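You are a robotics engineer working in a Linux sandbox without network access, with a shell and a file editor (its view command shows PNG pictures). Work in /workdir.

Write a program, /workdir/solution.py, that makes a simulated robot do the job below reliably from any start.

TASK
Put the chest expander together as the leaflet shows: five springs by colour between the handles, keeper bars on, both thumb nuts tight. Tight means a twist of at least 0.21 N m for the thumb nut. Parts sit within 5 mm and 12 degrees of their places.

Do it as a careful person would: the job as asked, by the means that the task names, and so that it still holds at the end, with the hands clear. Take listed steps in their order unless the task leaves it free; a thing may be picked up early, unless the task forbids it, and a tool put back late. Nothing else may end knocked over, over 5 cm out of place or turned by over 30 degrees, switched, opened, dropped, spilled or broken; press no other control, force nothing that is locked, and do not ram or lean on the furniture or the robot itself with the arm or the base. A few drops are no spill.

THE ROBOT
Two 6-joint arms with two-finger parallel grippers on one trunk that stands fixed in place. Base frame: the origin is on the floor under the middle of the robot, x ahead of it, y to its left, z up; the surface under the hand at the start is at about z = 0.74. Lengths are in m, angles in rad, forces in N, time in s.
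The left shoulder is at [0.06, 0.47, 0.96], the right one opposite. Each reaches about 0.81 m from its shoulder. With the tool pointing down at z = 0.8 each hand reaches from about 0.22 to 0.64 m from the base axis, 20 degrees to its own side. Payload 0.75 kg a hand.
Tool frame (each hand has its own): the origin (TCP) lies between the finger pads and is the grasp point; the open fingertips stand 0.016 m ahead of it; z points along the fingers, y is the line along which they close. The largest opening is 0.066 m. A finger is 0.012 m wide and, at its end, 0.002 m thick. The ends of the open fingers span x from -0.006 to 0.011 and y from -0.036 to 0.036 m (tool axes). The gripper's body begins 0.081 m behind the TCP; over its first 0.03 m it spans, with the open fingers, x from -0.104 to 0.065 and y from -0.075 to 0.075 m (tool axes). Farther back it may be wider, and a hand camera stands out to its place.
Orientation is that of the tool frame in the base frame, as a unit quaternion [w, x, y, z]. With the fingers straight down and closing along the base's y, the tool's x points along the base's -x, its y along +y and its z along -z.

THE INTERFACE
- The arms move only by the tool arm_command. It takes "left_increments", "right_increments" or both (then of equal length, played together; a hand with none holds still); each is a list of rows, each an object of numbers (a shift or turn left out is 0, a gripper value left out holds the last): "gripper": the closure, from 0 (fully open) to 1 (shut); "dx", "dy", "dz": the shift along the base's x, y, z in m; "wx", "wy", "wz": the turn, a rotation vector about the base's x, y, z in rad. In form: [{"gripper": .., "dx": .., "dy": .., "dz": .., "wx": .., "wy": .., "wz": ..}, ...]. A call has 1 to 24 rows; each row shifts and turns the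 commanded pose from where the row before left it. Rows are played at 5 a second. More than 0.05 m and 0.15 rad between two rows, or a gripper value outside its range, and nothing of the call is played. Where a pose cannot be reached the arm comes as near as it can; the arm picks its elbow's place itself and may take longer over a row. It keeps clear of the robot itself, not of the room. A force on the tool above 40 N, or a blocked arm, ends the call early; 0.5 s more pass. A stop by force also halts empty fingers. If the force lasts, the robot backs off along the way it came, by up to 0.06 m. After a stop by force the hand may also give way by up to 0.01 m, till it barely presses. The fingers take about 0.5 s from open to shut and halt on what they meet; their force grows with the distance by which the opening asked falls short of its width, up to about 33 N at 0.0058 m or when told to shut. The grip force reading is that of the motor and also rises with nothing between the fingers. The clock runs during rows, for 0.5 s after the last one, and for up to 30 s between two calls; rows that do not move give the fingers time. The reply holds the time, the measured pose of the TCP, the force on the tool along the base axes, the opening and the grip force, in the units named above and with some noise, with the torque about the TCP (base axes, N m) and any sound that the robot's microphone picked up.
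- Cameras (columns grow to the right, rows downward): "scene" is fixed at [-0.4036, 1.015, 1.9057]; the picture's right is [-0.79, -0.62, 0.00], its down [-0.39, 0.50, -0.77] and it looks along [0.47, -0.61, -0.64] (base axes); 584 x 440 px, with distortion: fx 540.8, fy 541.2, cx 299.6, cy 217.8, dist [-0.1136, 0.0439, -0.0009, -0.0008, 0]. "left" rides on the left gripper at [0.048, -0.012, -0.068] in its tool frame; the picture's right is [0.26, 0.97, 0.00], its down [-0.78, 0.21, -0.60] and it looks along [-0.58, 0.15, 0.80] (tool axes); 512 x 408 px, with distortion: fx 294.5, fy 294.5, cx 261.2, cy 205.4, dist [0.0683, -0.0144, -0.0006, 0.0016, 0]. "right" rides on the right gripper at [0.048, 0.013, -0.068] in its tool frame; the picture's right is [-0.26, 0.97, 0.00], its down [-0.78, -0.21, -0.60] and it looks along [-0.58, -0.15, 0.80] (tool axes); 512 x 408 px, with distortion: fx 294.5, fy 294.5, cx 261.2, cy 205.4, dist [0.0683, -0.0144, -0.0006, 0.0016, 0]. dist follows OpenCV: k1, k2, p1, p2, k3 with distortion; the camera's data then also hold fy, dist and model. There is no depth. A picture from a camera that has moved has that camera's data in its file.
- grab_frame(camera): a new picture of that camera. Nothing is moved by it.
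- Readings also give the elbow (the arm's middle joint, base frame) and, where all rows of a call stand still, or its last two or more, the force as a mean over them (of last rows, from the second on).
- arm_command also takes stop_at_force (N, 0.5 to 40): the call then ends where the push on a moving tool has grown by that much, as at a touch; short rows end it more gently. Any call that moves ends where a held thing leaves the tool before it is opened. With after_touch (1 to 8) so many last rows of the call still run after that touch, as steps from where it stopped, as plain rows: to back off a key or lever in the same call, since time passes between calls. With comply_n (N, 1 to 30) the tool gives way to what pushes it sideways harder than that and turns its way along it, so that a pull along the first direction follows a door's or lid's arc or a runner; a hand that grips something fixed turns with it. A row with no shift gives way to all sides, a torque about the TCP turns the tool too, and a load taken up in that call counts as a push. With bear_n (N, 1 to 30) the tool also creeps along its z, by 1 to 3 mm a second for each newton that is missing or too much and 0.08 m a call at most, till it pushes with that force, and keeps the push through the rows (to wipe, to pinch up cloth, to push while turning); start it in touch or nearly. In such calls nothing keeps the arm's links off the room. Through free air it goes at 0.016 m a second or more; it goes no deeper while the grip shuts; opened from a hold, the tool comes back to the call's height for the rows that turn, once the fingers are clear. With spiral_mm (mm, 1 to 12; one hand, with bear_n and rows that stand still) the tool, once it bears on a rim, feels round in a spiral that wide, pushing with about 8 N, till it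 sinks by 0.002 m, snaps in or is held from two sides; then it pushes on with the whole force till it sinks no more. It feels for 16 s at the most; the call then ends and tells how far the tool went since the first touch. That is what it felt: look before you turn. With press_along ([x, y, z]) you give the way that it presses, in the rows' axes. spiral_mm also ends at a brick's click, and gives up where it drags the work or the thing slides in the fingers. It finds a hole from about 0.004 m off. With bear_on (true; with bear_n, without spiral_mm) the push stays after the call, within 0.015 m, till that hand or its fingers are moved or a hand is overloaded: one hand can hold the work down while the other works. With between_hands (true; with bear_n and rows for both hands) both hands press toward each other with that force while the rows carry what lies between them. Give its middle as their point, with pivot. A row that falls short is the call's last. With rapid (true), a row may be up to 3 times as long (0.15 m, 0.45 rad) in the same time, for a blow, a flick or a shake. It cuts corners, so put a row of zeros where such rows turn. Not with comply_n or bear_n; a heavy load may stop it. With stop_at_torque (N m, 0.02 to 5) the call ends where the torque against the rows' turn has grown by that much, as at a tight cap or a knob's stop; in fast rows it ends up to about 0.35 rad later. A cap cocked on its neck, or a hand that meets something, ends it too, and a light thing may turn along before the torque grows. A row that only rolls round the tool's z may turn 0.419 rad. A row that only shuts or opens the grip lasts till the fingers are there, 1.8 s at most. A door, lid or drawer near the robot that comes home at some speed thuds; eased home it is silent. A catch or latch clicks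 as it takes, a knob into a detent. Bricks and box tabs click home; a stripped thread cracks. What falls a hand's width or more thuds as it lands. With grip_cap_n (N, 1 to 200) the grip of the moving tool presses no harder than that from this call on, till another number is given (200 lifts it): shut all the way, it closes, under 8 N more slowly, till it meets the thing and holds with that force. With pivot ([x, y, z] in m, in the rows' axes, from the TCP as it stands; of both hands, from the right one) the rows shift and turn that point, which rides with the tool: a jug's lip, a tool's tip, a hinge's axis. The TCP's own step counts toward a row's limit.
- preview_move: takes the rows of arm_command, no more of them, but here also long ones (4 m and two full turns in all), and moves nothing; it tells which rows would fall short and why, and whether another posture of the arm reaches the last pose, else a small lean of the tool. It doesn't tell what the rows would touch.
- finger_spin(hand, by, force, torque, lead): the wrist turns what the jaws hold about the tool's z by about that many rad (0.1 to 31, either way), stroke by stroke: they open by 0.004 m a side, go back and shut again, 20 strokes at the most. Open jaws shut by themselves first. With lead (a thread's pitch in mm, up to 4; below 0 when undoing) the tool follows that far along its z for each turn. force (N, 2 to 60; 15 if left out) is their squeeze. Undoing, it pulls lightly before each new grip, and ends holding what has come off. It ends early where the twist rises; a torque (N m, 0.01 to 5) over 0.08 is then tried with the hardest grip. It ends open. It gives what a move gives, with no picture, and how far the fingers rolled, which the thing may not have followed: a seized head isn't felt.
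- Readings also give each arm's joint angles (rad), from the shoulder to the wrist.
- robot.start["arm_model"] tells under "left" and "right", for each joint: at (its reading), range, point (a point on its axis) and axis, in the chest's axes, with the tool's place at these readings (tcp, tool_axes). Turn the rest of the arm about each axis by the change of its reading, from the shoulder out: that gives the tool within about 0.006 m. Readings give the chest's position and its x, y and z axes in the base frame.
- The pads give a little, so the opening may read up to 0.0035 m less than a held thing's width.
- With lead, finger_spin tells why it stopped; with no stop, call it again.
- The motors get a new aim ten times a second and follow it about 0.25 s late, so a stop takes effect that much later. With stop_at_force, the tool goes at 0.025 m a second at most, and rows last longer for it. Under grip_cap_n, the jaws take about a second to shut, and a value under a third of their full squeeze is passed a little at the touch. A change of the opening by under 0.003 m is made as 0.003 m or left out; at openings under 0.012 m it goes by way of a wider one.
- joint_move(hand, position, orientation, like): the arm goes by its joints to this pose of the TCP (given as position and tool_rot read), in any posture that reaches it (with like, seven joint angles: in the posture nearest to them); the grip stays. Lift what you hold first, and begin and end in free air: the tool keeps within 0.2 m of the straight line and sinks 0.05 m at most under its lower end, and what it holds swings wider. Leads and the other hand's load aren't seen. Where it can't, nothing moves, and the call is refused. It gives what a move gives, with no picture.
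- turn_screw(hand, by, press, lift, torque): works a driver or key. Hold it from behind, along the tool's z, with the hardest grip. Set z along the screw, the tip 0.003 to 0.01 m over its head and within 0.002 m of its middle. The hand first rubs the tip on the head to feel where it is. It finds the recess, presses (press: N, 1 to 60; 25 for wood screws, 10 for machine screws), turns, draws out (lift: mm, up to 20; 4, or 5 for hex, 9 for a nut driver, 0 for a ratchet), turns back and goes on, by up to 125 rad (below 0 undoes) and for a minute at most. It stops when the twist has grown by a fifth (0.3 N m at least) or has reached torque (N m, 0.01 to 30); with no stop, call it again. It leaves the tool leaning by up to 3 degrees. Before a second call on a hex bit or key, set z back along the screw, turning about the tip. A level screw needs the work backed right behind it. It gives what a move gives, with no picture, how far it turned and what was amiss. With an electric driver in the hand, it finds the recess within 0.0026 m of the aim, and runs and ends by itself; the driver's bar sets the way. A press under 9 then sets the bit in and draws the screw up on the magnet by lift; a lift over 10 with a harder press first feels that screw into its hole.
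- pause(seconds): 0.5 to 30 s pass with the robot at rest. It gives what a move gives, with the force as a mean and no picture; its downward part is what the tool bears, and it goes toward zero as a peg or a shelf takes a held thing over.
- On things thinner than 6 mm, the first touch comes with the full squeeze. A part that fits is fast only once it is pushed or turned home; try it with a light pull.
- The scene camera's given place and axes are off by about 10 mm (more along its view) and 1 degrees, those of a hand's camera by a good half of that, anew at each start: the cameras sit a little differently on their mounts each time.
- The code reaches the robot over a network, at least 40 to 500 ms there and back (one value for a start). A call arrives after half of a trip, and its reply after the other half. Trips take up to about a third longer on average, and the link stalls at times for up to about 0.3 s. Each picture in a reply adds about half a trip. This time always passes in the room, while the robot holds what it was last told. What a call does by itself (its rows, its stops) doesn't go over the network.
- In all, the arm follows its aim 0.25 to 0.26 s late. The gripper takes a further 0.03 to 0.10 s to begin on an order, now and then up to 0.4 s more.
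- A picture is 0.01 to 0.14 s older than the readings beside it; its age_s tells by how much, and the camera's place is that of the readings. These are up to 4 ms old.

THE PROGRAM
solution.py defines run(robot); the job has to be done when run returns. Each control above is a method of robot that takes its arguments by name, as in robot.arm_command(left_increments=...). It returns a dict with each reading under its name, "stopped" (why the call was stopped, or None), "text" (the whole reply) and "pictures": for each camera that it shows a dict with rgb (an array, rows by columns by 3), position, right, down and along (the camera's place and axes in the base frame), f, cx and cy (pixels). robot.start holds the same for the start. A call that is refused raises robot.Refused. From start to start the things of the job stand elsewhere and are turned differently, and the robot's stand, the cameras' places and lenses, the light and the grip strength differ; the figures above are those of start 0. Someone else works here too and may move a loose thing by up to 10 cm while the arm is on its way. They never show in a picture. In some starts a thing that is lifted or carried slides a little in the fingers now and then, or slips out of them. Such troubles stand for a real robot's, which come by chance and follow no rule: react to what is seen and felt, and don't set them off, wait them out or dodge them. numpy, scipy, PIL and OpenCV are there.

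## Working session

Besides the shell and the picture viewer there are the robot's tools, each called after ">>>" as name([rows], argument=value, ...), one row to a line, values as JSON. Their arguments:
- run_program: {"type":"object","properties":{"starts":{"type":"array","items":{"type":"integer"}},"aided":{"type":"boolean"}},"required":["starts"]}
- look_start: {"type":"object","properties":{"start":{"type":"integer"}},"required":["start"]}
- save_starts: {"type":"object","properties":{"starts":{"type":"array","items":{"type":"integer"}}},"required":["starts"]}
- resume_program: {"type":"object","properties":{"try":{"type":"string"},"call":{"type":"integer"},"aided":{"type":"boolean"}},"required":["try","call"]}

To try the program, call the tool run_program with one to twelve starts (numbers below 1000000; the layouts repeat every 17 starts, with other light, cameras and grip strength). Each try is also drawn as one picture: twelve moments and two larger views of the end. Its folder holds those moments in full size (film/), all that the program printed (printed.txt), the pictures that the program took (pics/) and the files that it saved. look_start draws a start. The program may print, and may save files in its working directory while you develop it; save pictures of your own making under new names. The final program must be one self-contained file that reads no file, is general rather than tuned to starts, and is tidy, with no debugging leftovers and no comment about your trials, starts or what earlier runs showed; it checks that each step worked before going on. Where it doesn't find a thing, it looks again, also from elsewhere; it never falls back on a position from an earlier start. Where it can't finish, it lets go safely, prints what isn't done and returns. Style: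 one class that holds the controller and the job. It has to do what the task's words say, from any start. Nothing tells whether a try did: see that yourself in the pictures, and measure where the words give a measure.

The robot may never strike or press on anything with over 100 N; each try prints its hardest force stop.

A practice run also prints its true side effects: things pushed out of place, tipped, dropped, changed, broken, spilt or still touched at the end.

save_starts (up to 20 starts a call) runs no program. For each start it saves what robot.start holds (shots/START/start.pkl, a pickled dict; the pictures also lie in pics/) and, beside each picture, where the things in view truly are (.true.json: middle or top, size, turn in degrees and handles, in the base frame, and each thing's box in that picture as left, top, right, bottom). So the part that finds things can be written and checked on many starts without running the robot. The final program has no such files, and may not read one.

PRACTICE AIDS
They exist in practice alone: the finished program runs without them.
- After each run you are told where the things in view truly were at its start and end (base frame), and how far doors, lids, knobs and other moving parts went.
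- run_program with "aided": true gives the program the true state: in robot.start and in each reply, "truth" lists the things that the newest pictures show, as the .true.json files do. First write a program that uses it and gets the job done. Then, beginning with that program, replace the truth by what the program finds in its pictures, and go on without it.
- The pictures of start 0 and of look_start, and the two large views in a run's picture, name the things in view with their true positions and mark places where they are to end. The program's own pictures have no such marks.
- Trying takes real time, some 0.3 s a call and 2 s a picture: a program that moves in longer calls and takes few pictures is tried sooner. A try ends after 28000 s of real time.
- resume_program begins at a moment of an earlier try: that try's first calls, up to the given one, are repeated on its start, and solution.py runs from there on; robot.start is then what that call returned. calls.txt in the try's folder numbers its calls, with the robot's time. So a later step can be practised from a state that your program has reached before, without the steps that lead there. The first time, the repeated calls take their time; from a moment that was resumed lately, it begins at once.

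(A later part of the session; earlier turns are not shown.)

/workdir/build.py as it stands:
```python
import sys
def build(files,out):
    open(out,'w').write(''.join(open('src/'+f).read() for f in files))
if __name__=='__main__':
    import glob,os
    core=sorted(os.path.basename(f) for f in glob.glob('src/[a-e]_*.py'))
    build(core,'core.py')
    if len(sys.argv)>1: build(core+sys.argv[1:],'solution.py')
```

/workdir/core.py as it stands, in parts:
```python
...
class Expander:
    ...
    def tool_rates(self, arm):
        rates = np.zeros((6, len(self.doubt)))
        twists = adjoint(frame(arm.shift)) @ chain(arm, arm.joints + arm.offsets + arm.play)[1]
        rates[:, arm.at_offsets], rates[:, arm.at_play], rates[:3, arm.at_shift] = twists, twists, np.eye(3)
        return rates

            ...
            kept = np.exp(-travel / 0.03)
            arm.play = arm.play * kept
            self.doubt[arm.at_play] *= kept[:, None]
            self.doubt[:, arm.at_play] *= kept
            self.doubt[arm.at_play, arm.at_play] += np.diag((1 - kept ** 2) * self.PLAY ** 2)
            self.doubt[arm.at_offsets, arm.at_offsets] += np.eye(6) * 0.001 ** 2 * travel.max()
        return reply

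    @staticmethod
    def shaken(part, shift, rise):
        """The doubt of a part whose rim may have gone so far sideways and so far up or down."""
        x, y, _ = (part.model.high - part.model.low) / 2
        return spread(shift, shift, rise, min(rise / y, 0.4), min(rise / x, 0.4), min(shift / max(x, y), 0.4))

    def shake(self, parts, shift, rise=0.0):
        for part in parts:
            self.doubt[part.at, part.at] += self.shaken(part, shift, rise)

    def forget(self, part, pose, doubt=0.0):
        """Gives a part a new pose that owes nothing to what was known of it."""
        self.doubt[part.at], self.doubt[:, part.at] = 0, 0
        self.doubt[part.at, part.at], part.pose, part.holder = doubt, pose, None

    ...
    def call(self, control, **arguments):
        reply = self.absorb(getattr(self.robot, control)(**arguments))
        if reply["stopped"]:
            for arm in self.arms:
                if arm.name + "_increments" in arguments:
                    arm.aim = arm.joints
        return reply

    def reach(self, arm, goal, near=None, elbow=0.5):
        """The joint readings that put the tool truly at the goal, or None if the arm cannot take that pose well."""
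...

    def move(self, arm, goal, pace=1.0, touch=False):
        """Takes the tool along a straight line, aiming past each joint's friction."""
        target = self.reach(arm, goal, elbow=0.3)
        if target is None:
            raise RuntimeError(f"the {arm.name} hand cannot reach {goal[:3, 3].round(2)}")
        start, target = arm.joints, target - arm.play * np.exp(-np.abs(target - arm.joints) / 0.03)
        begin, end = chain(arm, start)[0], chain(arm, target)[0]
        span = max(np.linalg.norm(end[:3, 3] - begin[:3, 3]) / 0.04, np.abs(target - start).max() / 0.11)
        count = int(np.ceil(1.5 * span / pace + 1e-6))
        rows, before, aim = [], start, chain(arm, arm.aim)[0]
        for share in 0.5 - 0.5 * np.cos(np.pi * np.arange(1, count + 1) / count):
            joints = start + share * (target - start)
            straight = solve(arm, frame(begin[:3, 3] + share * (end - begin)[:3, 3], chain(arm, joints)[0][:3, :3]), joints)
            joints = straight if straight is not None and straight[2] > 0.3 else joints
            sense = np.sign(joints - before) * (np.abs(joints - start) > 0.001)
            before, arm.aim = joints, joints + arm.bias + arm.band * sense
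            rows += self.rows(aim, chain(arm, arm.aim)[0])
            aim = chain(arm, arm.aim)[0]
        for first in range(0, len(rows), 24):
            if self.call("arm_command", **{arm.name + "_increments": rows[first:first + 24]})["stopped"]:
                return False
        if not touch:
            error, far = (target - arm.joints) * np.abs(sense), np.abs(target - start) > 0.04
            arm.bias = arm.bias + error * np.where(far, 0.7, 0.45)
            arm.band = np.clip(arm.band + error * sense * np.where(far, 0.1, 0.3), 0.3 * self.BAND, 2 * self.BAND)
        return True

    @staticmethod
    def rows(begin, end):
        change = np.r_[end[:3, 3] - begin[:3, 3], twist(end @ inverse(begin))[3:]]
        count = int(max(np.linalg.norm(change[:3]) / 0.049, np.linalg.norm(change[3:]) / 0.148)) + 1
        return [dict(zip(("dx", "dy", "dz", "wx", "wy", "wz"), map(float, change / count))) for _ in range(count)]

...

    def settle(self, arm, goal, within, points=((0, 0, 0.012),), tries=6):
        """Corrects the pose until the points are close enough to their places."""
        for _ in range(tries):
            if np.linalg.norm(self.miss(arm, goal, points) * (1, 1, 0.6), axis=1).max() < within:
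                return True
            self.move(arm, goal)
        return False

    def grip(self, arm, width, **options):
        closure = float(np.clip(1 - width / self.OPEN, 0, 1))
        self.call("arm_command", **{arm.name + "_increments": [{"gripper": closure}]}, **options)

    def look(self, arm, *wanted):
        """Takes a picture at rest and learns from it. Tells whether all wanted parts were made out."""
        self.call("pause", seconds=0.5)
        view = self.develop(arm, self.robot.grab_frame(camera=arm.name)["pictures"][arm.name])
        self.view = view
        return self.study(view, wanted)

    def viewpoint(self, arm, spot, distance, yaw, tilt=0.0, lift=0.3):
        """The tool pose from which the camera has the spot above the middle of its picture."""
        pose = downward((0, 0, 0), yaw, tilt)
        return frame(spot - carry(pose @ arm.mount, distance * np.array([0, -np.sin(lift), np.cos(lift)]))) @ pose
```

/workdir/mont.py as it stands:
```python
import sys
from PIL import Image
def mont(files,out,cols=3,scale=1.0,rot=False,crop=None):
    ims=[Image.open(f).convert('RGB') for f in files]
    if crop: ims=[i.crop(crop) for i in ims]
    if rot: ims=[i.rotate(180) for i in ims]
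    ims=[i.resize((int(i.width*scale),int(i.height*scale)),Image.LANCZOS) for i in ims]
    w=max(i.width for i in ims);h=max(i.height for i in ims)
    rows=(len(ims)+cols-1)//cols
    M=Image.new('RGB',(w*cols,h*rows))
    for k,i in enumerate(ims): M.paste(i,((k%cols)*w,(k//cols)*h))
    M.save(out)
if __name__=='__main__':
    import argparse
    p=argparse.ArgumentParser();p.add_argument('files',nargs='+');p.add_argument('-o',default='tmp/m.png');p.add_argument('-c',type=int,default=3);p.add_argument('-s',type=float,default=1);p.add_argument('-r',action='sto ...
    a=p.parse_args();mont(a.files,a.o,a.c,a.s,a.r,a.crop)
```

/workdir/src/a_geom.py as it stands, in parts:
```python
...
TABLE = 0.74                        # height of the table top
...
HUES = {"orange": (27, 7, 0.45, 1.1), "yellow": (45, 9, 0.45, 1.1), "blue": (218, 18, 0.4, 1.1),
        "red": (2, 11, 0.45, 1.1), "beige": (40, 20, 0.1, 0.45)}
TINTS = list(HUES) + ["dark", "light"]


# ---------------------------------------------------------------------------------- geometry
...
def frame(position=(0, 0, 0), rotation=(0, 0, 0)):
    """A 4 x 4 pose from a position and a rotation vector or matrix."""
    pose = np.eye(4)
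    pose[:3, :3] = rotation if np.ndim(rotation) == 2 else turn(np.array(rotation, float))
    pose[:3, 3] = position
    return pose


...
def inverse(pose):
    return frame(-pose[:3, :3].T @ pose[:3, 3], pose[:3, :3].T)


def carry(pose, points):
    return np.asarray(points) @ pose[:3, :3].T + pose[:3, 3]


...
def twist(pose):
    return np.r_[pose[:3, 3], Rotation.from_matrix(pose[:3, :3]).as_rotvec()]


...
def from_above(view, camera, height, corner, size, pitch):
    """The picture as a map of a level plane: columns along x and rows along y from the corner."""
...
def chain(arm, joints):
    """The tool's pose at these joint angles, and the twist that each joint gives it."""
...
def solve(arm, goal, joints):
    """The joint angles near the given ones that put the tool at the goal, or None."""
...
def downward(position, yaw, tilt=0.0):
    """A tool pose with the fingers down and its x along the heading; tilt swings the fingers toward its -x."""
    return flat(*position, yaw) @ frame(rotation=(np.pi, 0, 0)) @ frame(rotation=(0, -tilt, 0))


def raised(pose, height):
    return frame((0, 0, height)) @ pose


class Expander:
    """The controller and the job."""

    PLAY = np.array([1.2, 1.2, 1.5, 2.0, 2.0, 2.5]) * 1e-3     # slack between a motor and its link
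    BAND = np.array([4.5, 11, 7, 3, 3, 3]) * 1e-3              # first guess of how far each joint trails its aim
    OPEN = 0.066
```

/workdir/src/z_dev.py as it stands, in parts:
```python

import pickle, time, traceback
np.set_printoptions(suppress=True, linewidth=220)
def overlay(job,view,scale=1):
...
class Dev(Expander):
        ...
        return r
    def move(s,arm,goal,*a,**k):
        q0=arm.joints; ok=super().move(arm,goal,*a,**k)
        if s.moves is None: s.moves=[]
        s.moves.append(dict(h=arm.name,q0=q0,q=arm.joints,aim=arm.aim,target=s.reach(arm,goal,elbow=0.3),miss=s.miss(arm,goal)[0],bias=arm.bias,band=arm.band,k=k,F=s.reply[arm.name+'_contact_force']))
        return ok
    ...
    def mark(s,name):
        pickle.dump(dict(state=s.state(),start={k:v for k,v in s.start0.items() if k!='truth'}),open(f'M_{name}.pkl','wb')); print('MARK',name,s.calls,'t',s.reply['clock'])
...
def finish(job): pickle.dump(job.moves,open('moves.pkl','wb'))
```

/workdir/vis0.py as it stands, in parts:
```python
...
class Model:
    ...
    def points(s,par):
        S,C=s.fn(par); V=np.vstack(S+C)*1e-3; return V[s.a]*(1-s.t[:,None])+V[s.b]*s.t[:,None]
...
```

>>> run_program(starts=[11,3])

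```text
start 11: the program ran to its end; ended at 126 s after 89 calls; force stops 0; side effects: none; picture: runs/008_start11/film.png
truly, at the start (base frame, m): expander handle middle [0.572, 0.19, 0.756], turned -96.0 degrees; expander handle middle [0.545, 0.359, 0.764], turned 4.0 degrees; yellow expander spring middle [0.64, -0.273, 0.759], turned 1.0 degrees; blue expander spring middle [0.639, -0.231, 0.759], turned 1.0 degrees; red expander spring middle [0.643, -0.399, 0.759], turned 1.0 degrees; blue expander spring middle [0.642, -0.357, 0.759], turned 1.0 degrees; yellow expander spring middle [0.641, -0.315, 0.759], turned 1.0 degrees; keeper bar middle [0.647, 0.399, 0.752], turned 3.0 degrees; keeper bar middle [0.702, 0.402, 0.752], turned 3.0 degrees; thumb nut middle [0.483, 0.462, 0.755], turned -87.0 degrees; thumb nut middle [0.558, 0.466, 0.755], turned -87.0 degrees
truly, at the end (base frame, m): expander handle middle [0.572, 0.19, 0.756], turned -96.0 degrees; expander handle middle [0.545, 0.359, 0.764], turned 4.0 degrees; yellow expander spring middle [0.64, -0.273, 0.759], turned 1.0 degrees; blue expander spring middle [0.639, -0.231, 0.759], turned 1.0 degrees; red expander spring middle [0.643, -0.399, 0.759], turned 1.0 degrees; blue expander spring middle [0.642, -0.357, 0.759], turned 1.0 degrees; yellow expander spring middle [0.641, -0.315, 0.759], turned 1.0 degrees; keeper bar middle [0.647, 0.399, 0.752], turned 3.0 degrees; keeper bar middle [0.702, 0.402, 0.752], turned 3.0 degrees; thumb nut middle [0.483, 0.462, 0.755], turned -87.0 degrees; thumb nut middle [0.558, 0.466, 0.755], turned -87.0 degrees; expander spring board middle [0.641, -0.315, 0.749], turned -89.0 degrees; expander parts board middle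 [0.587, 0.396, 0.744], turned -87.0 degrees
   L3 l FAIL *be88/n *ha83/n *ha-- *ke97/n *ke90/n *th95/n *th89/n
   L6 l FAIL *be100/0 *ha87/0 *ha-- *ke99/0 *ke97/0 *th92/0 *th97/0
   L9 l FAIL *be100/0 *ha89/0 *ha-- *ke99/0 *ke99/0 *th92/0 *th98/0
   L12 l FAIL *be100/0 *ha94/0 *ha-- *ke99/0 *ke98/0 *th-- *th99/0
   L15 l ok *be97/0 *ha91/0 *ha89/n *ke91/0 *ke91/0 *th94/0 *th95/0
[3.8 1.6 1.  1.2 0.9] [-0.5  0.5 -0. ] [ 0.4  0.3 -0.6] [-1.4  0.7 -0.3]
[6.2 2.8 0.6 1.4 1.3] [0.3 0.5 1.5] [-0.2  0.   0.3] [ 1.1  1.6 -0.7]
[3.5 1.  0.4 0.5 0.5] [-1.   0.3  0.5] [-0.5 -0.1 -0.3] [-0.3  0.2 -0.3]
[8.9 1.9 1.4 2.3 1.7] [-1.8  1.   0.3] [-0.6 -0.4 -1. ] [-0.5  0.3 -1.4]
[2.4 0.7 0.8 1.6 1. ] [-0.4  0.1  0.2] [-0.4 -0.8 -0. ] [ 0.2 -0.3  0. ]
[7.5 2.4 1.3 1.9 1.1] [ 0.4  0.8 -0.5] [ 0.2 -0.3 -0.5] [ 0.2 -0.3 -0.1]
[4.3 2.3 1.3 2.5 1.3] [-1.5  0.6  0.2] [ 0.1  0.3 -1.6] [ 0.4 -0.7  0.8]
[2.  0.5 1.2 3.6 0.7] [-0.9  0.1 -0.6] [-0.4 -0.3 -0.1] [-1.   0.1 -0.6]
   L83 r FAIL *da75/n *re-- *bl-- *bl-- *ye80/n *ye69/n
   L86 r ok *da78/0 *re78/n *bl78/n *bl82/n *ye82/0 *ye81/0
   L89 r ok *da81/0 *re78/0 *bl80/0 *bl81/0 *ye88/0 *ye84/0
Traceback (most recent call last):
  File "solution.py", line 871, in run
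    s.move(arm,s.viewpoint(arm,c+(dx,dy*arm.side,0),dist,np.pi+yaw)); s.look(arm,board,*parts)
    ~~~~~~^^^^^^^^^^^^^^^^^^^^^^^^^^^^^^^^^^^^^^^^^^^^^^^^^^^^^^^^^^
  File "solution.py", line 840, in move
    q0=arm.joints; ok=super().move(arm,goal,*a,**k)
                      ~~~~~~~~~~~~^^^^^^^^^^^^^^^^^
  File "solution.py", line 752, in move
    raise RuntimeError(f"the {arm.name} hand cannot reach {goal[:3, 3].round(2)}")
RuntimeError: the right hand cannot reach [ 0.64 -0.3   0.95]

start 3: the program ran to its end; ended at 188 s after 160 calls; force stops 0; side effects: none; picture: runs/008_start3/film.png
truly, at the start (base frame, m): expander handle middle [0.464, 0.078, 0.756], turned -83.0 degrees; expander handle middle [0.365, 0.246, 0.764], turned 89.0 degrees; yellow expander spring middle [0.461, -0.386, 0.759], turned -4.0 degrees; blue expander spring middle [0.464, -0.344, 0.759], turned -4.0 degrees; red expander spring middle [0.469, -0.531, 0.755], turned 171.0 degrees; blue expander spring middle [0.455, -0.47, 0.759], turned -4.0 degrees; yellow expander spring middle [0.458, -0.428, 0.759], turned -4.0 degrees; keeper bar middle [0.485, 0.279, 0.752], turned -1.0 degrees; keeper bar middle [0.54, 0.279, 0.752], turned -1.0 degrees; thumb nut middle [0.326, 0.353, 0.755], turned -91.0 degrees; thumb nut middle [0.401, 0.352, 0.755], turned -91.0 degrees; expander parts board middle [0.425, 0.28, 0.744], turned -91.0 degrees; expander spring board middle [0.458, -0.428, 0.749], turned -94.0 degrees
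truly, at the end (base frame, m): expander handle middle [0.464, 0.078, 0.756], turned -83.0 degrees; expander handle middle [0.365, 0.246, 0.764], turned 89.0 degrees; yellow expander spring middle [0.461, -0.386, 0.759], turned -4.0 degrees; blue expander spring middle [0.464, -0.344, 0.759], turned -4.0 degrees; red expander spring middle [0.469, -0.531, 0.755], turned 171.0 degrees; blue expander spring middle [0.455, -0.47, 0.759], turned -4.0 degrees; yellow expander spring middle [0.458, -0.428, 0.759], turned -4.0 degrees; keeper bar middle [0.485, 0.279, 0.752], turned -1.0 degrees; keeper bar middle [0.54, 0.279, 0.752], turned -1.0 degrees; thumb nut middle [0.326, 0.353, 0.755], turned -91.0 degrees; thumb nut middle [0.401, 0.352, 0.755], turned -91.0 degrees; expander spring board middle [0.458, -0.428, 0.749], turned -94.0 degrees; expander parts board middle [0.425, 0.28, 0.744], turned -91.0 degrees
   L3 l FAIL *be100/n *ha-- *ha-- *ke74/n *ke72/n *th90/n *th96/n
   L6 l FAIL *be100/0 *ha91/n *ha-- *ke98/3 *ke98/3 *th97/0 *th95/0
   L9 l FAIL *be100/0 *ha89/0 *ha-- *ke91/0 *ke99/0 *th95/0 *th91/0
   L12 l FAIL *be100/0 *ha89/0 *ha-- *ke99/0 *ke98/0 *th96/2 *th--
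   L15 l FAIL *be100/0 *ha91/0 *ha-- *ke92/0 *ke93/0 *th93/2 *th95/0
[3.2 1.3 1.3 3.6 3.8] [0.2 0.1 3.5] [ 0.6 -1.1  0.6] [ 0.3  0.  -0.1]
[5.5 3.6 0.5 2.9 0.8] [ 0.6  0.4 -1.8] [-0.   0.9 -0.2] [-1.4  1.9 -1.8]
[5.5 1.3 0.8 0.8 1.5] [-0.6  1.7  1.2] [-0.1  0.1 -1.5] [-0.1  1.4 -0.6]
[8.3 1.3 1.5 2.4 1.3] [1.1 0.1 0.9] [0.2 0.6 0.6] [-0.9  0.1 -0.3]
[1.5 1.3 1.5 0.8 0.6] [-0.7  0.3  1. ] [-1.3  0.6 -2.3] [ 0.5 -0.2 -0.7]
[6.5 1.2 3.  1.  2.6] [-0.1 -0.4 -0.2] [ 1.1  1.3 -0.4] [ 0.1 -0.6  0.4]
[3.3 1.5 3.3 1.  0.7] [ 2.  -0.8  2.1] [-1.   0.7 -0.5] [-0.2 -0.4  0.3]
[2.6 1.  2.3 1.1 0.7] [-0.1 -0.1 -1.2] [1.1 0.9 1.1] [-0.   0.7  0.1]
   L83 r ok *da79/n *re77/n *bl84/n *bl77/n *ye84/n *ye82/n
   L86 r ok *da83/0 *re77/0 *bl80/0 *bl85/0 *ye84/0 *ye84/0
   L89 r ok *da79/0 *re77/0 *bl80/0 *bl88/0 *ye86/0 *ye91/0
   L92 r ok *da84/0 *re78/0 *bl86/0 *bl96/0 *ye90/0 *ye93/0
   L95 r ok *da80/0 *re67/0 *bl84/0 *bl86/0 *ye87/0 *ye86/0
[5.  1.7 0.9 1.6 0.9] [-0.8 -0.6  0. ] [ 0.1 -0.3  1. ] [-0.5  0.2  0.3]
[3.4 0.9 2.6 2.8 1.6] [-1.  -0.5 -0.7] [ 0.  -0.2 -0.2] [0.6 0.2 0.5]
[3.3 1.4 0.9 0.9 0.9] [-2.8 -2.   2.7] [-0.8 -1.6 -1.9] [ 1.1 -0.3 -0.6]
[10.4  1.   1.7  1.4  1.1] [-1.9 -1.6  0.6] [-0.8 -0.1 -1.3] [ 0.   0.9 -0.2]
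[2.8 1.9 0.7 0.9 1.2] [-0.9  0.3 -1.5] [-0.5  0.5 -0.1] [ 0.5 -0.1 -0. ]
[3.6 0.3 4.6 2.8 0.9] [1.8 2.3 3. ] [ 1.1  0.3 -0.2] [-0.  -0.4 -0. ]
[1.6 1.  1.1 1.  0.9] [0.3 1.4 1.4] [ 0.2 -0.5 -0.6] [-0.4 -0.8 -0.8]
[1.8 0.7 3.3 0.8 0.4] [ 0.   0.5 -1.4] [-0.4 -1.7 -1. ] [-0.6 -0.   0.4]
```

```bash
cd /workdir; export OMP_NUM_THREADS=1 OPENBLAS_NUM_THREADS=1; cat plot.py | head -30; cat > t3.py <<'EOF'
import pickle,numpy as np
np.set_printoptions(suppress=True,linewidth=220)
M=pickle.load(open('runs/008_start3/moves.pkl','rb'))
for i in range(5,38):
    m,p=M[i],M[i-1]
    print(' | '.join(f"{(m['aim'][j]-p['aim'][j])*1e3:5.0f}{(m['q'][j]-m['q0'][j])*1e3:5.0f}{(m['aim'][j]-m['q'][j])*1e3:4.0f}" for j in range(6)),np.round(m['F']))
EOF
python3 t3.py
```

```text
import numpy as np,cv2
def plot(series,w=640,h=300,title='',grid=10):
    im=np.full((h,w,3),255,np.uint8); lo=min(np.min(s) for s in series)-1; hi=max(np.max(s) for s in series)+1
    Y=lambda v:int(h-5-(v-lo)/(hi-lo)*(h-10))
    for g in np.arange(np.ceil(lo/grid)*grid,hi,grid):
        cv2.line(im,(0,Y(g)),(w,Y(g)),(215,215,215) if g else (120,120,120)); cv2.putText(im,'%g'%g,(0,Y(g)),0,.35,(0,0,0))
    for s,c in zip(series,[(200,0,0),(0,0,220),(0,150,0),(0,150,200)]):
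        P=np.array([[25+i*(w-30)/len(s),Y(v)] for i,v in enumerate(s)],np.int32); cv2.polylines(im,[P],False,c,1,cv2.LINE_AA)
    cv2.putText(im,title,(w//2,14),0,.5,(0,0,0)); return im
 -560 -562   7 |  -192 -182  11 |   652  607  18 |     5   28 -27 |  -437 -391 -40 | -1413-1428  20 [ 2. -2.  4.]
    5   -2  15 |   -29  -10  -8 |    18   16  19 |   -11  -10 -28 |   -30  -28 -42 |    12    0  32 [10. -3. -2.]
    4    0  18 |    10   -2   4 |     4    7  16 |    -8   -6 -30 |    -4   -7 -39 |    11   13  30 [ 8. -0.  1.]
    4    4  18 |    10    2  12 |   -28   -9  -3 |    -3   -3 -30 |    -1   -4 -37 |     1    0  32 [-9.  3. -1.]
    1    0  19 |   -10    0   2 |    29   14  12 |    -1   -2 -29 |    12    6 -31 |     1    0  33 [ 8. -1. -0.]
    1    1  19 |    51   31  21 |    20   17  15 |     6    0 -23 |   -77  -63 -45 |     1    1  33 [2. 0. 4.]
   -5    2  12 |    17   18  20 |     7    7  15 |    -0    2 -25 |   -22  -26 -41 |     0    2  31 [2. 0. 4.]
   -5   -2   8 |    12   14  19 |     5    4  16 |    -6   -2 -29 |   -14  -13 -42 |    -6   -5  30 [ 2. -2.  5.]
  380  376  13 |   315  312  22 |  -651 -604 -31 |     1  -14 -14 |   323  273   7 |  1045 1054  21 [-10.   8.  -0.]
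  -14   -2   1 |     2    2  22 |   -20  -12 -39 |    13   12 -12 |    30   26  12 |   -18  -10  13 [-10.   7.  -0.]
   -3   -5   3 |     1    3  20 |    -7  -16 -30 |     3    4 -14 |    10   19   3 |     4    0  18 [-11.   7.  -0.]
   12    0  15 |   -27    0  -7 |    28    9 -10 |    -2    2 -18 |   -13  -10   0 |     0    0  18 [13. -8. -1.]
    1    1  15 |    -1   -1  -7 |   -27   -9 -29 |    -2   -2 -18 |    10    6   5 |     0    1  17 [-1.  1. -5.]
   -6    0   9 |    54   29  18 |    48   30 -11 |     1   -4 -12 |   -59  -59   5 |    -5    2  10 [ 3. -1.  3.]
    0    0   9 |     6    2  22 |     4    9 -16 |     2    0 -10 |    -8  -12   9 |    -3    0   7 [ 1. -2.  3.]
    0    0   9 |    10   14  17 |    -7    0 -23 |     3    0  -8 |    -9    0   0 |    -2    0   6 [-7.  6.  1.]
  -40  -28  -3 |  -159 -140  -1 |   121  106  -8 |     3    4  -9 |    18   14   4 |   279  271  14 [10. -7. -2.]
   -5   -7  -0 |    29    6  22 |     5    2  -5 |    -4    0 -13 |    -7    0  -2 |   -15  -11  10 [ 2. -2.  4.]
    8    0   7 |   -12    0  10 |     3    5  -7 |     0   -2 -11 |    -3   -4  -1 |    12    7  14 [ 6. -3.  1.]
    0    0   7 |     0    0  10 |   -10    0 -18 |     4    2  -9 |     3    2  -0 |    -8    2   4 [-2.  0. -2.]
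    0    0   7 |     0    0  10 |     0    0 -18 |    -4   -5  -8 |    -3   -7   4 |    -3   -5   7 [ 2.  0. -1.]
    0    0   7 |    43   26  26 |    34   26 -10 |     4    1  -6 |   -51  -45  -2 |     9    7   9 [ 2. -1.  4.]
    0    0   7 |    11   16  21 |     3    2  -9 |     3    6  -9 |   -17  -18  -1 |    -9   -6   6 [ 1. -1.  4.]
    0    0   7 |     6    1  26 |     5   14 -17 |   -10   -6 -13 |   -13  -21   8 |     2   -1   9 [ 2. -0.  3.]
 -112 -110   5 |  -455 -440  11 |   532  518  -3 |     3    6 -16 |  -103  -92  -4 |  -134 -136  11 [ 6. -5. -1.]
   18   11  13 |    35   20  26 |    10    7  -0 |    -2   -7 -11 |    -6    0 -10 |     7    5  13 [1. 0. 4.]
  -14   -2   1 |   -26   -9   9 |     4    5  -1 |     8    7 -10 |    -6   -9  -6 |    -2   -2  13 [ 7. -5. -1.]
   -2    0  -1 |    20    2  27 |    -9    0 -11 |    -5    0 -15 |     8   11  -9 |     2    2  13 [-4.  1.  0.]
   -2   -5   1 |   -10    0  18 |     0    0 -11 |    -2   -2 -15 |    -9   -4 -14 |    -2    0  11 [-6.  2. -1.]
   14    0  16 |    54   45  27 |    35   21   4 |     2    0 -13 |   -75  -71 -17 |    -0   -5  16 [ 1. -1.  4.]
    2    0  17 |    11    9  29 |    10   11   2 |     0    0 -13 |   -22  -21 -18 |     2    0  18 [ 2. -0.  4.]
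    2    3  16 |    14   12  31 |     5   10  -2 |     0    0 -13 |   -19  -23 -14 |     4    1  21 [ 3. -0.  4.]
  -92  -85   9 |    13   23  21 |  -166 -157 -12 |    -3    9 -25 |   141  147 -20 |  -646 -645  20 [-9.  3.  0.]
```

```bash
cd /workdir; export OMP_NUM_THREADS=1 OPENBLAS_NUM_THREADS=1; python3 - <<'EOF'
s=open('src/a_geom.py').read()
s=s.replace("BAND = np.array([4.5, 11, 7, 3, 3, 3]) * 1e-3 ","BAND = np.array([5, 13, 9.5, 3, 2, 3]) * 1e-3 ")
s=s.replace('''TINTS = list(HUES) + ["dark", "light"]
''','''TINTS = list(HUES) + ["dark", "light"]
MAP_CORNER, MAP_SIZE, MAP_PITCH = np.array([0.1, -0.9]), (200, 450), 0.004     # the map of the table
''')
open('src/a_geom.py','w').write(s)
s=open('src/c_motion.py').read()
a=s.index('    def move(self'); b=s.index('    @staticmethod\n    def rows')
s=s[:a]+'''    def move(self, arm, goal, pace=1.0, touch=False):
        target = self.reach(arm, goal, elbow=0.3)
        if target is None:
            raise RuntimeError(f"the {arm.name} hand cannot reach {goal[:3, 3].round(2)}")
        return self.drive(arm, target - arm.play * np.exp(-np.abs(target - arm.joints) / 0.03), pace, touch)

    def drive(self, arm, target, pace=1.0, touch=False):
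        """Takes the tool along a straight line to these joint readings, aiming past each joint's friction."""
        start = arm.joints
        begin, end = chain(arm, start)[0], chain(arm, target)[0]
        span = max(np.linalg.norm(end[:3, 3] - begin[:3, 3]) / 0.04, np.abs(target - start).max() / 0.11)
        count = int(np.ceil(1.5 * span / pace + 1e-6))
        rows, before, aim = [], start, chain(arm, arm.aim)[0]
        for share in 0.5 - 0.5 * np.cos(np.pi * np.arange(1, count + 1) / count):
            joints = start + share * (target - start)
            on_line = frame((begin + share * (end - begin))[:3, 3], chain(arm, joints)[0][:3, :3])
            straight = solve(arm, on_line, joints)
            joints = straight if straight is not None and straight[2] > 0.3 else joints
            sense = np.sign(joints - before) * (np.abs(joints - start) > 0.001)
            before, arm.aim = joints, joints + arm.bias + arm.band * sense
            rows += self.rows(aim, chain(arm, arm.aim)[0])
            aim = chain(arm, arm.aim)[0]
        for first in range(0, len(rows), 24):
            if self.call("arm_command", **{arm.name + "_increments": rows[first:first + 24]})["stopped"]:
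                return False
        if not touch:
            error, far = target - arm.joints, np.abs(target - start).max() > 0.1
            arm.bias = arm.bias + error * (0.9 if far else 0.45)
            arm.band = np.clip(arm.band + error * sense * (0.03 if far else 0.15), 0.5 * self.BAND, 1.6 * self.BAND)
        return True

'''+s[b:]
a=s.index('    def settle(self'); b=s.index('    def grip(self')
s=s[:a]+'''    def nudge(self, arm, goal, points=((0, 0, 0.012),), touch=False, pace=1.0):
        """A small correction. A heavy joint takes part only if it gains more than its sticking costs."""
        tool, twists = self.tool(arm), self.tool_rates(arm)[:, arm.at_offsets]
        weights = np.array([1, 1, 0.5]) / np.sqrt(len(points))
        rates = np.vstack([(twists[:3] + np.cross(twists[3:].T, point).T) * weights[:, None]
                           for point in carry(tool, points)] + [0.04 * twists[3:]])
        gap = np.r_[(-self.miss(arm, goal, points) * weights).ravel(), 0.04 * twist(goal @ inverse(tool))[3:]]
        options = []
        for heavy in itertools.product((0, 1), repeat=3):
            used = np.array(heavy + (1, 1, 1))
            change = np.linalg.lstsq(rates * used, gap, rcond=None)[0]
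            cost = np.square(gap - rates @ change).sum() + np.square(rates * used * 0.0025).sum()
            options.append((cost, heavy, change))
        return self.drive(arm, arm.joints + min(options)[2], pace, touch)

    def settle(self, arm, goal, within, points=((0, 0, 0.012),), height=0.0012, tries=10):
        """Corrects the pose until the points are close enough to their places, sideways and in height."""
        for _ in range(tries):
            miss = self.miss(arm, goal, points)
            if np.linalg.norm(miss[:, :2], axis=1).max() < within and abs(miss[0, 2]) < height:
                return True
            self.nudge(arm, goal, points)
        return False

'''+s[b:]
a=s.index('    def viewpoint(self')
s=s[:a]+'''    def viewpoint(self, arm, spot, distance, yaw=np.pi):
        """A tool pose within reach from which the camera has the spot above the middle of its picture."""
        for tilt, swing in itertools.product((0, 0.25, 0.5), (0, 0.4, -0.4, 0.8, -0.8)):
            pose = downward((0, 0, 0), yaw + swing, tilt)
            pose = frame(spot - carry(pose @ arm.mount, distance * np.array([0, -0.28, 0.96]))) @ pose
            if self.reach(arm, pose) is not None:
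                return pose
        return None

    def travel(self, arm, goal, pace=1.0):
        """Goes to a pose at a height that clears everything on the table."""
        here = self.tool(arm)
        if np.linalg.norm((goal - here)[:2, 3]) > 0.03 or np.linalg.norm(twist(inverse(here) @ goal)[3:]) > 0.3:
            self.make_room(arm, goal)
            for pose in here, goal:
                if pose[2, 3] < self.CLEAR - 0.01:
                    self.move(arm, raised(pose, self.CLEAR - pose[2, 3]), pace)
        return self.move(arm, goal, pace)

    def make_room(self, arm, goal):
        """Sends the other hand to its side if it is in the way."""
        other = self.other(arm)
        if min(arm.side * (pose[1, 3] - self.tool(other)[1, 3]) for pose in (goal, self.tool(arm))) < 0.3:
            self.rest(other)

    def rest(self, arm):
        here = self.tool(arm)
        if here[2, 3] < self.CLEAR - 0.01:
            self.move(arm, raised(here, self.CLEAR - here[2, 3]))
        self.move(arm, downward((0.36, arm.side * 0.45, 1.0), np.pi))

'''
open('src/c_motion.py','w').write(s)
s=open('src/a_geom.py').read()
s=s.replace("    OPEN = 0.066\n","    OPEN = 0.066\n    CLEAR = TABLE + 0.11                                        # the TCP's least height on the way\n")
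open('src/a_geom.py','w').write(s)
EOF
cat > src/d_survey.py <<'EOF'
    # ---------------------------------------------------------------------------- the overview

    def survey(self):
        """Finds all parts, calibrates both arms on them and maps the bare table."""
        for arm in self.arms:
            self.grip(arm, self.OPEN)
            self.rest(arm)
        views = []

        def look_from(arm, pose, parts):
            if pose is not None:
                self.travel(arm, pose)
                self.look(arm, *parts)
                views.append((arm, arm.joints, SimpleNamespace(image=self.view.image, valid=self.view.valid, lens=arm.lens)))

        lots = self.handles + self.keepers + self.nuts, self.springs
        for arm, board, parts in zip(self.arms, self.boards, lots):
            for x, y, z in itertools.product((0.33, 0.42, 0.25), (0.35, 0.25, 0.45), (1.08, 1.0)):
                if board.pose is None:
                    look_from(arm, downward((x, arm.side * y, z), np.pi), [board])
            if board.pose is None:
                raise RuntimeError(f"the {board.name} is not to be seen")
            for x, y, distance, swing in ((0, 0, 0.38, 0), (-0.04, 0.05, 0.3, 0.5), (0.02, 0, 0.3, -0.5),
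                                          (-0.05, -0.17, 0.36, 0), (-0.1, -0.3, 0.42, -0.2)):
                spot = board.pose[:3, 3] + (x, arm.side * y, 0)
                look_from(arm, self.viewpoint(arm, spot, distance, np.pi + arm.side * swing), [board] + parts)
        for part in self.parts:
            if part.pose is None:
                self.find(part)
        self.map_table(views)

    def find(self, part, near=None):
        """Seeks a part afresh, first about where it was last seen, then over both halves of the table."""
        self.forget(part, None)
        spots = [near] * 2 if near is not None else []
        middle = (self.boards[0].pose[:3, 3] + self.boards[1].pose[:3, 3]) / 2
        side = -1 if part in self.springs else 1
        spots += [middle + (x, half * y, 0) for half in (side, -side) for y in (0.33, 0.13, 0.48) for x in (-0.07, 0.08)]
        for k, spot in enumerate(spots):
            arm = self.left if spot[1] > middle[1] else self.right
            arm = self.other(arm) if arm.part else arm
            pose = self.viewpoint(arm, spot, 0.3, np.pi + (0.35 if k % 2 else -0.35))
            if pose is not None:
                self.grip(arm, self.OPEN)
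                self.travel(arm, pose)
                if self.look(arm, part):
                    return
        raise RuntimeError(f"a {part.name} is not to be seen")

    @staticmethod
    def footprint(parts, poses=None, margin=0.0):
        """The cells of the map that these parts cover."""
        cells = np.zeros(MAP_SIZE[::-1], np.uint8)
        for part, pose in zip(parts, poses or [part.pose for part in parts]):
            (x0, y0, _), (x1, y1, _) = part.model.low - margin, part.model.high + margin
            corners = carry(pose, [(x0, y0, 0), (x1, y0, 0), (x1, y1, 0), (x0, y1, 0)])[:, :2]
            cv2.fillConvexPoly(cells, np.rint((corners - MAP_CORNER) / MAP_PITCH).astype(np.int32), 1)
        return cells > 0

    def map_table(self, views):
        """Marks the cells that have the table's own colour, or that only a part or a board covers."""
        covered = self.footprint(self.parts, margin=0.012)
        around = self.footprint(self.boards, margin=0.05) & ~covered
        votes = np.zeros(covered.shape)
        for arm, joints, view in views:
            camera = frame(arm.shift) @ chain(arm, joints + arm.offsets)[0] @ arm.mount
            view.image = cv2.GaussianBlur(view.image, (0, 0), 1.2)
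            image, valid = from_above(view, camera, TABLE, MAP_CORNER, MAP_SIZE, MAP_PITCH)
            if (valid & around).sum() > 200:
                ratio = np.log(image.clip(5) / np.median(image[valid & around], axis=0))
                alike = (np.ptp(ratio, axis=2) < 0.17) & (np.abs(ratio.mean(2) + 0.05) < 0.45)
                votes += valid * np.where(alike, 1.5, -1)
        bare = cv2.morphologyEx((votes > 0).astype(np.uint8), cv2.MORPH_OPEN, np.ones((3, 3)))
        count, labels = cv2.connectedComponents(bare)
        bare = np.isin(labels, [k for k in range(1, count) if (labels[around] == k).sum() > 50])
        hull = np.zeros(bare.shape, np.uint8)
        cv2.fillConvexPoly(hull, cv2.convexHull(np.argwhere(bare | self.footprint(self.boards))[:, ::-1].astype(np.int32)), 1)
        self.table = cv2.morphologyEx((bare | covered).astype(np.uint8), cv2.MORPH_CLOSE, np.ones((5, 5))) & hull > 0

EOF
cat > src/x1.py <<'EOF'
def draw_map(s,extra=()):
    im=np.zeros(s.table.shape+(3,),np.uint8); im[s.table]=(120,120,120); im[s.footprint(s.boards)]=(200,180,130); im[s.footprint([p for p in s.parts if p not in s.boards and not p.holder])]=(255,60,60)
    for e in extra: im[e]=(60,200,255)
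    for a in s.arms: cv2.circle(im,tuple(np.rint((a.points[1][:2]-MAP_CORNER)/MAP_PITCH).astype(int)),int(0.595/MAP_PITCH),(0,255,0),1)
    return im.transpose(1,0,2)[::-1,::-1]
def run(robot):
    s=begin(robot); s.keep=False
    try:
        s.survey(); s.mark('survey'); cv2.imwrite('map.png',draw_map(s)[...,::-1])
    except Exception: traceback.print_exc()
    finish(s)
EOF
python3 - <<'EOF'
s=open('/workdir/src/z_dev.py').read()
s=s.replace("import pickle, time, traceback\n","""import pickle, time, traceback, builtins
_log=open('log.txt','w') if __name__!='dev' else None
def print(*a):
    builtins.print(*a,file=_log,flush=True)
""")
s=s.replace('''    def move(s,arm,goal,*a,**k):
        q0=arm.joints; ok=super().move(arm,goal,*a,**k)''','''    def drive(s,arm,target,*a,**k):
        q0=arm.joints; ok=super().drive(arm,target,*a,**k)''').replace("target=s.reach(arm,goal,elbow=0.3),miss=s.miss(arm,goal)[0],","target=target,a=a,")
open('/workdir/src/z_dev.py','w').write(s)
s=open('/workdir/build.py').read()
s=s.replace("    build(core,'core.py')\n","    build(core,'core.py'); build(core+['z_dev.py'],'dev.py')\n")
open('/workdir/build.py','w').write(s)
EOF
python3 build.py z_dev.py x1.py; python3 -c "import dev"
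```

```text
(no output)
```

>>> run_program(starts=[0,1,2,4,7,9])

```text
start 0: the program ran to its end; ended at 86 s after 41 calls; force stops 0; side effects: none; picture: runs/009_start0/film.png
truly, at the start (base frame, m): expander handle middle [0.5, 0.074, 0.756], turned -95.0 degrees; expander handle middle [0.44, 0.247, 0.764], turned 82.0 degrees; yellow expander spring middle [0.476, -0.382, 0.759], turned -8.0 degrees; blue expander spring middle [0.482, -0.341, 0.759], turned -8.0 degrees; red expander spring middle [0.458, -0.507, 0.759], turned -8.0 degrees; blue expander spring middle [0.464, -0.465, 0.759], turned -8.0 degrees; yellow expander spring middle [0.47, -0.424, 0.759], turned -8.0 degrees; keeper bar middle [0.548, 0.274, 0.752], turned -4.0 degrees; keeper bar middle [0.603, 0.271, 0.752], turned -4.0 degrees; thumb nut middle [0.394, 0.358, 0.755], turned -94.0 degrees; thumb nut middle [0.475, 0.368, 0.755], turned -136.0 degrees; expander parts board middle [0.488, 0.279, 0.744], turned -94.0 degrees; expander spring board middle [0.47, -0.424, 0.749], turned -98.0 degrees
truly, at the end (base frame, m): expander handle middle [0.5, 0.074, 0.756], turned -95.0 degrees; expander handle middle [0.44, 0.247, 0.764], turned 82.0 degrees; yellow expander spring middle [0.476, -0.382, 0.759], turned -8.0 degrees; blue expander spring middle [0.482, -0.341, 0.759], turned -8.0 degrees; red expander spring middle [0.458, -0.507, 0.759], turned -8.0 degrees; blue expander spring middle [0.464, -0.465, 0.759], turned -8.0 degrees; yellow expander spring middle [0.47, -0.424, 0.759], turned -8.0 degrees; keeper bar middle [0.548, 0.274, 0.752], turned -4.0 degrees; keeper bar middle [0.603, 0.271, 0.752], turned -4.0 degrees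; thumb nut middle [0.394, 0.358, 0.755], turned -94.0 degrees; thumb nut middle [0.475, 0.368, 0.755], turned -136.0 degrees; expander parts board middle [0.488, 0.279, 0.744], turned -94.0 degrees

start 1: the program ran to its end; ended at 64 s after 41 calls; force stops 0; side effects: none; picture: runs/009_start1/film.png
truly, at the start (base frame, m): expander handle middle [0.56, 0.216, 0.756], turned -99.0 degrees; expander handle middle [0.47, 0.398, 0.764], turned 89.0 degrees; yellow expander spring middle [0.524, -0.228, 0.759], turned 0.0 degrees; blue expander spring middle [0.524, -0.186, 0.759], turned 0.0 degrees; red expander spring middle [0.524, -0.354, 0.759], turned 0.0 degrees; blue expander spring middle [0.524, -0.312, 0.759], turned 0.0 degrees; yellow expander spring middle [0.524, -0.27, 0.759], turned 0.0 degrees; keeper bar middle [0.59, 0.43, 0.752], turned -1.0 degrees; keeper bar middle [0.645, 0.429, 0.752], turned -1.0 degrees; thumb nut middle [0.444, 0.504, 0.755], turned 43.0 degrees; thumb nut middle [0.496, 0.499, 0.755], turned -58.0 degrees; expander spring board middle [0.524, -0.27, 0.749], turned -90.0 degrees
truly, at the end (base frame, m): expander handle middle [0.56, 0.216, 0.756], turned -99.0 degrees; expander handle middle [0.47, 0.398, 0.764], turned 89.0 degrees; yellow expander spring middle [0.524, -0.228, 0.759], turned 0.0 degrees; blue expander spring middle [0.524, -0.186, 0.759], turned 0.0 degrees; red expander spring middle [0.524, -0.354, 0.759], turned 0.0 degrees; blue expander spring middle [0.524, -0.312, 0.759], turned 0.0 degrees; yellow expander spring middle [0.524, -0.27, 0.759], turned 0.0 degrees; keeper bar middle [0.59, 0.43, 0.752], turned -1.0 degrees; keeper bar middle [0.645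, 0.429, 0.752], turned -1.0 degrees; thumb nut middle [0.444, 0.504, 0.755], turned 43.0 degrees; thumb nut middle [0.496, 0.499, 0.755], turned -58.0 degrees; expander parts board middle [0.53, 0.432, 0.744], turned -91.0 degrees

start 2: the program ran to its end; ended at 77 s after 45 calls; force stops 0; side effects: none; picture: runs/009_start2/film.png
truly, at the start (base frame, m): expander handle middle [0.535, 0.179, 0.756], turned -81.0 degrees; expander handle middle [0.485, 0.354, 0.764], turned 91.0 degrees; yellow expander spring middle [0.513, -0.278, 0.759], turned 7.0 degrees; blue expander spring middle [0.509, -0.236, 0.759], turned 7.0 degrees; red expander spring middle [0.528, -0.403, 0.759], turned 7.0 degrees; blue expander spring middle [0.523, -0.362, 0.759], turned 7.0 degrees; yellow expander spring middle [0.518, -0.32, 0.759], turned 7.0 degrees; keeper bar middle [0.605, 0.39, 0.752], turned 1.0 degrees; keeper bar middle [0.66, 0.391, 0.752], turned 1.0 degrees; thumb nut middle [0.444, 0.461, 0.755], turned -89.0 degrees; thumb nut middle [0.519, 0.461, 0.755], turned -89.0 degrees; expander spring board middle [0.518, -0.32, 0.749], turned -83.0 degrees; expander parts board middle [0.545, 0.39, 0.744], turned -89.0 degrees
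truly, at the end (base frame, m): expander handle middle [0.535, 0.179, 0.756], turned -81.0 degrees; expander handle middle [0.485, 0.354, 0.764], turned 91.0 degrees; yellow expander spring middle [0.513, -0.278, 0.759], turned 7.0 degrees; blue expander spring middle [0.509, -0.236, 0.759], turned 7.0 degrees; red expander spring middle [0.528, -0.403, 0.759], turned 7.0 degrees; blue expander spring middle [0.523, -0.362, 0.759], turned 7.0 degrees; yellow expander spring middle [0.518, -0.32, 0.759], turned 7.0 degrees; keeper bar middle [0.605, 0.39, 0.752], turned 1.0 degrees; keeper bar middle [0.66, 0.391, 0.752], turned 1.0 degrees; thumb nut middle [0.444, 0.461, 0.755], turned -89.0 degrees; thumb nut middle [0.519, 0.461, 0.755], turned -89.0 degrees; expander spring board middle [0.518, -0.32, 0.749], turned -83.0 degrees; expander parts board middle [0.545, 0.39, 0.744], turned -89.0 degrees

start 4: the program ran to its end; ended at 67 s after 41 calls; force stops 0; side effects: none; picture: runs/009_start4/film.png
truly, at the start (base frame, m): expander handle middle [0.496, 0.242, 0.756], turned -86.0 degrees; expander handle middle [0.423, 0.403, 0.764], turned 90.0 degrees; yellow expander spring middle [0.481, -0.214, 0.759], turned -9.0 degrees; blue expander spring middle [0.487, -0.172, 0.759], turned -9.0 degrees; red expander spring middle [0.462, -0.338, 0.759], turned -9.0 degrees; blue expander spring middle [0.468, -0.297, 0.759], turned -9.0 degrees; yellow expander spring middle [0.474, -0.255, 0.759], turned -9.0 degrees; keeper bar middle [0.544, 0.437, 0.752], turned 0.0 degrees; keeper bar middle [0.599, 0.437, 0.752], turned 0.0 degrees; thumb nut middle [0.384, 0.51, 0.755], turned -90.0 degrees; thumb nut middle [0.44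, 0.512, 0.755], turned 123.0 degrees; expander parts board middle [0.484, 0.438, 0.744], turned -90.0 degrees; expander spring board middle [0.474, -0.255, 0.749], turned -99.0 degrees
truly, at the end (base frame, m): expander handle middle [0.496, 0.242, 0.756], turned -86.0 degrees; expander handle middle [0.423, 0.403, 0.764], turned 90.0 degrees; yellow expander spring middle [0.481, -0.214, 0.759], turned -9.0 degrees; blue expander spring middle [0.487, -0.172, 0.759], turned -9.0 degrees; red expander spring middle [0.462, -0.338, 0.759], turned -9.0 degrees; blue expander spring middle [0.468, -0.297, 0.759], turned -9.0 degrees; yellow expander spring middle [0.474, -0.255, 0.759], turned -9.0 degrees; keeper bar middle [0.544, 0.437, 0.752], turned 0.0 degrees; keeper bar middle [0.599, 0.437, 0.752], turned 0.0 degrees; thumb nut middle [0.384, 0.51, 0.755], turned -90.0 degrees; thumb nut middle [0.44, 0.512, 0.755], turned 123.0 degrees; expander parts board middle [0.484, 0.438, 0.744], turned -90.0 degrees

start 7: the program ran to its end; ended at 66 s after 41 calls; force stops 0; side effects: none; picture: runs/009_start7/film.png
truly, at the start (base frame, m): expander handle middle [0.459, 0.231, 0.756], turned -78.0 degrees; expander handle middle [0.369, 0.4, 0.764], turned 86.0 degrees; yellow expander spring middle [0.451, -0.236, 0.759], turned 5.0 degrees; blue expander spring middle [0.448, -0.194, 0.759], turned 5.0 degrees; red expander spring middle [0.461, -0.362, 0.759], turned 5.0 degrees; blue expander spring middle [0.458, -0.32, 0.759], turned 5.0 degrees; yellow expander spring middle [0.455, -0.278, 0.759], turned 5.0 degrees; keeper bar middle [0.491, 0.426, 0.752], turned -4.0 degrees; keeper bar middle [0.546, 0.422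, 0.752], turned -4.0 degrees; thumb nut middle [0.32, 0.508, 0.755], turned 6.0 degrees; thumb nut middle [0.411, 0.504, 0.755], turned -94.0 degrees; expander spring board middle [0.455, -0.278, 0.749], turned -85.0 degrees; expander parts board middle [0.431, 0.43, 0.744], turned -94.0 degrees
truly, at the end (base frame, m): expander handle middle [0.459, 0.231, 0.756], turned -78.0 degrees; expander handle middle [0.369, 0.4, 0.764], turned 86.0 degrees; yellow expander spring middle [0.451, -0.236, 0.759], turned 5.0 degrees; blue expander spring middle [0.448, -0.194, 0.759], turned 5.0 degrees; red expander spring middle [0.461, -0.362, 0.759], turned 5.0 degrees; blue expander spring middle [0.458, -0.32, 0.759], turned 5.0 degrees; yellow expander spring middle [0.455, -0.278, 0.759], turned 5.0 degrees; keeper bar middle [0.491, 0.426, 0.752], turned -4.0 degrees; keeper bar middle [0.546, 0.422, 0.752], turned -4.0 degrees; thumb nut middle [0.32, 0.508, 0.755], turned 6.0 degrees; thumb nut middle [0.411, 0.504, 0.755], turned -94.0 degrees; expander parts board middle [0.431, 0.43, 0.744], turned -94.0 degrees

start 9: the program ran to its end; ended at 74 s after 41 calls; force stops 0; side effects: none; picture: runs/009_start9/film.png
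truly, at the start (base frame, m): expander handle middle [0.489, 0.065, 0.756], turned -89.0 degrees; expander handle middle [0.412, 0.246, 0.764], turned 89.0 degrees; yellow expander spring middle [0.469, -0.375, 0.759], turned -5.0 degrees; blue expander spring middle [0.472, -0.333, 0.759], turned -5.0 degrees; red expander spring middle [0.457, -0.501, 0.759], turned -5.0 degrees; blue expander spring middle [0.461, -0.459, 0.759], turned -5.0 degrees; yellow expander spring middle [0.465, -0.417, 0.759], turned -5.0 degrees; keeper bar middle [0.532, 0.279, 0.752], turned -1.0 degrees; keeper bar middle [0.587, 0.279, 0.752], turned -1.0 degrees; thumb nut middle [0.373, 0.353, 0.755], turned -91.0 degrees; thumb nut middle [0.448, 0.352, 0.755], turned -91.0 degrees; expander spring board middle [0.465, -0.417, 0.749], turned -95.0 degrees; expander parts board middle [0.472, 0.28, 0.744], turned -91.0 degrees
truly, at the end (base frame, m): expander handle middle [0.489, 0.065, 0.756], turned -89.0 degrees; expander handle middle [0.412, 0.246, 0.764], turned 89.0 degrees; yellow expander spring middle [0.469, -0.375, 0.759], turned -5.0 degrees; blue expander spring middle [0.472, -0.333, 0.759], turned -5.0 degrees; red expander spring middle [0.457, -0.501, 0.759], turned -5.0 degrees; blue expander spring middle [0.461, -0.459, 0.759], turned -5.0 degrees; yellow expander spring middle [0.465, -0.417, 0.759], turned -5.0 degrees; keeper bar middle [0.532, 0.279, 0.752], turned -1.0 degrees; keeper bar middle [0.587, 0.279, 0.752], turned -1.0 degrees; thumb nut middle [0.373, 0.353, 0.755], turned -91.0 degrees; thumb nut middle [0.448, 0.352, 0.755], turned -91.0 degrees; expander parts board middle [0.472, 0.28, 0.744], turned -91.0 degrees
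```

```bash
cd /workdir; grep -c FAIL runs/009_*/log.txt | tr '\n' ' '; grep -h -A8 Trace runs/009_*/printed.txt; for s in 0 1 2 4 7 9; do grep "   L" runs/009_start$s/log.txt | sed -n '6p;$p'; done; python3 mont.py runs/009_*/map.png -c 3 -s 1.4 -o tmp/a.png; head -20 runs/009_start0/calls.txt | cut -c1-150
```

```text
runs/009_start0/log.txt:7 runs/009_start1/log.txt:5 runs/009_start2/log.txt:8 runs/009_start4/log.txt:6 runs/009_start7/log.txt:6 runs/009_start9/log.txt:4    L22 l FAIL *be100/0 *ha92/0 *ha90/0 *ke89/0 *ke92/0 *th-- *th--
   L41 r FAIL *da87/0 ha86/0 *re90/0 *bl72/0 *bl-- *ye71/0 *ye84/0
   L22 l FAIL *be100/0 *ha85/0 *ha87/0 *ke-- *ke98/0 *th-- *th--
   L41 r FAIL *da89/0 ha84/0 *re-- *bl-- *bl88/1 *ye70/0 *ye66/0
   L22 l FAIL *be100/0 *ha83/0 *ha91/0 *ke91/0 *ke98/0 *th-- *th--
   L45 r ok da80/0 re77/1 bl78/1 bl79/1 *ye78/n
   L22 l FAIL *be99/0 *ha88/0 *ha91/0 *ke-- *ke-- *th-- *th--
   L41 r FAIL be98/0 *da89/0 ha95/0 ha83/0 *re-- *bl74/0 *bl-- *ye72/0 *ye71/0
   L22 l FAIL *be100/0 *ha80/0 *ha91/0 *ke-- *ke-- *th-- *th--
   L41 r FAIL be98/0 *da87/0 ha85/0 *re-- *bl76/0 *bl-- *ye79/0 *ye86/0 ke77/1
   L22 l FAIL *be100/0 *ha93/0 *ha93/0 *ke92/0 *ke90/0 *th-- *th--
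   L41 r ok be100/0 *da78/0 ha100/0 ha90/0 *re71/0 *bl64/0 *bl72/0 *ye80/2 *ye75/0
1 1.2 s arm_command
2 4.9 s arm_command
3 6.1 s arm_command
4 9.6 s arm_command
5 11.9 s arm_command
6 13.4 s pause
7 13.9 s grab_frame
8 16.9 s arm_command
9 18.5 s pause
10 19.0 s grab_frame
11 23.6 s arm_command
12 25.1 s pause
13 25.7 s grab_frame
14 30.9 s arm_command
15 32.4 s pause
16 33.0 s grab_frame
17 37.6 s arm_command
18 39.2 s pause
19 39.7 s grab_frame
20 43.3 s arm_command
```

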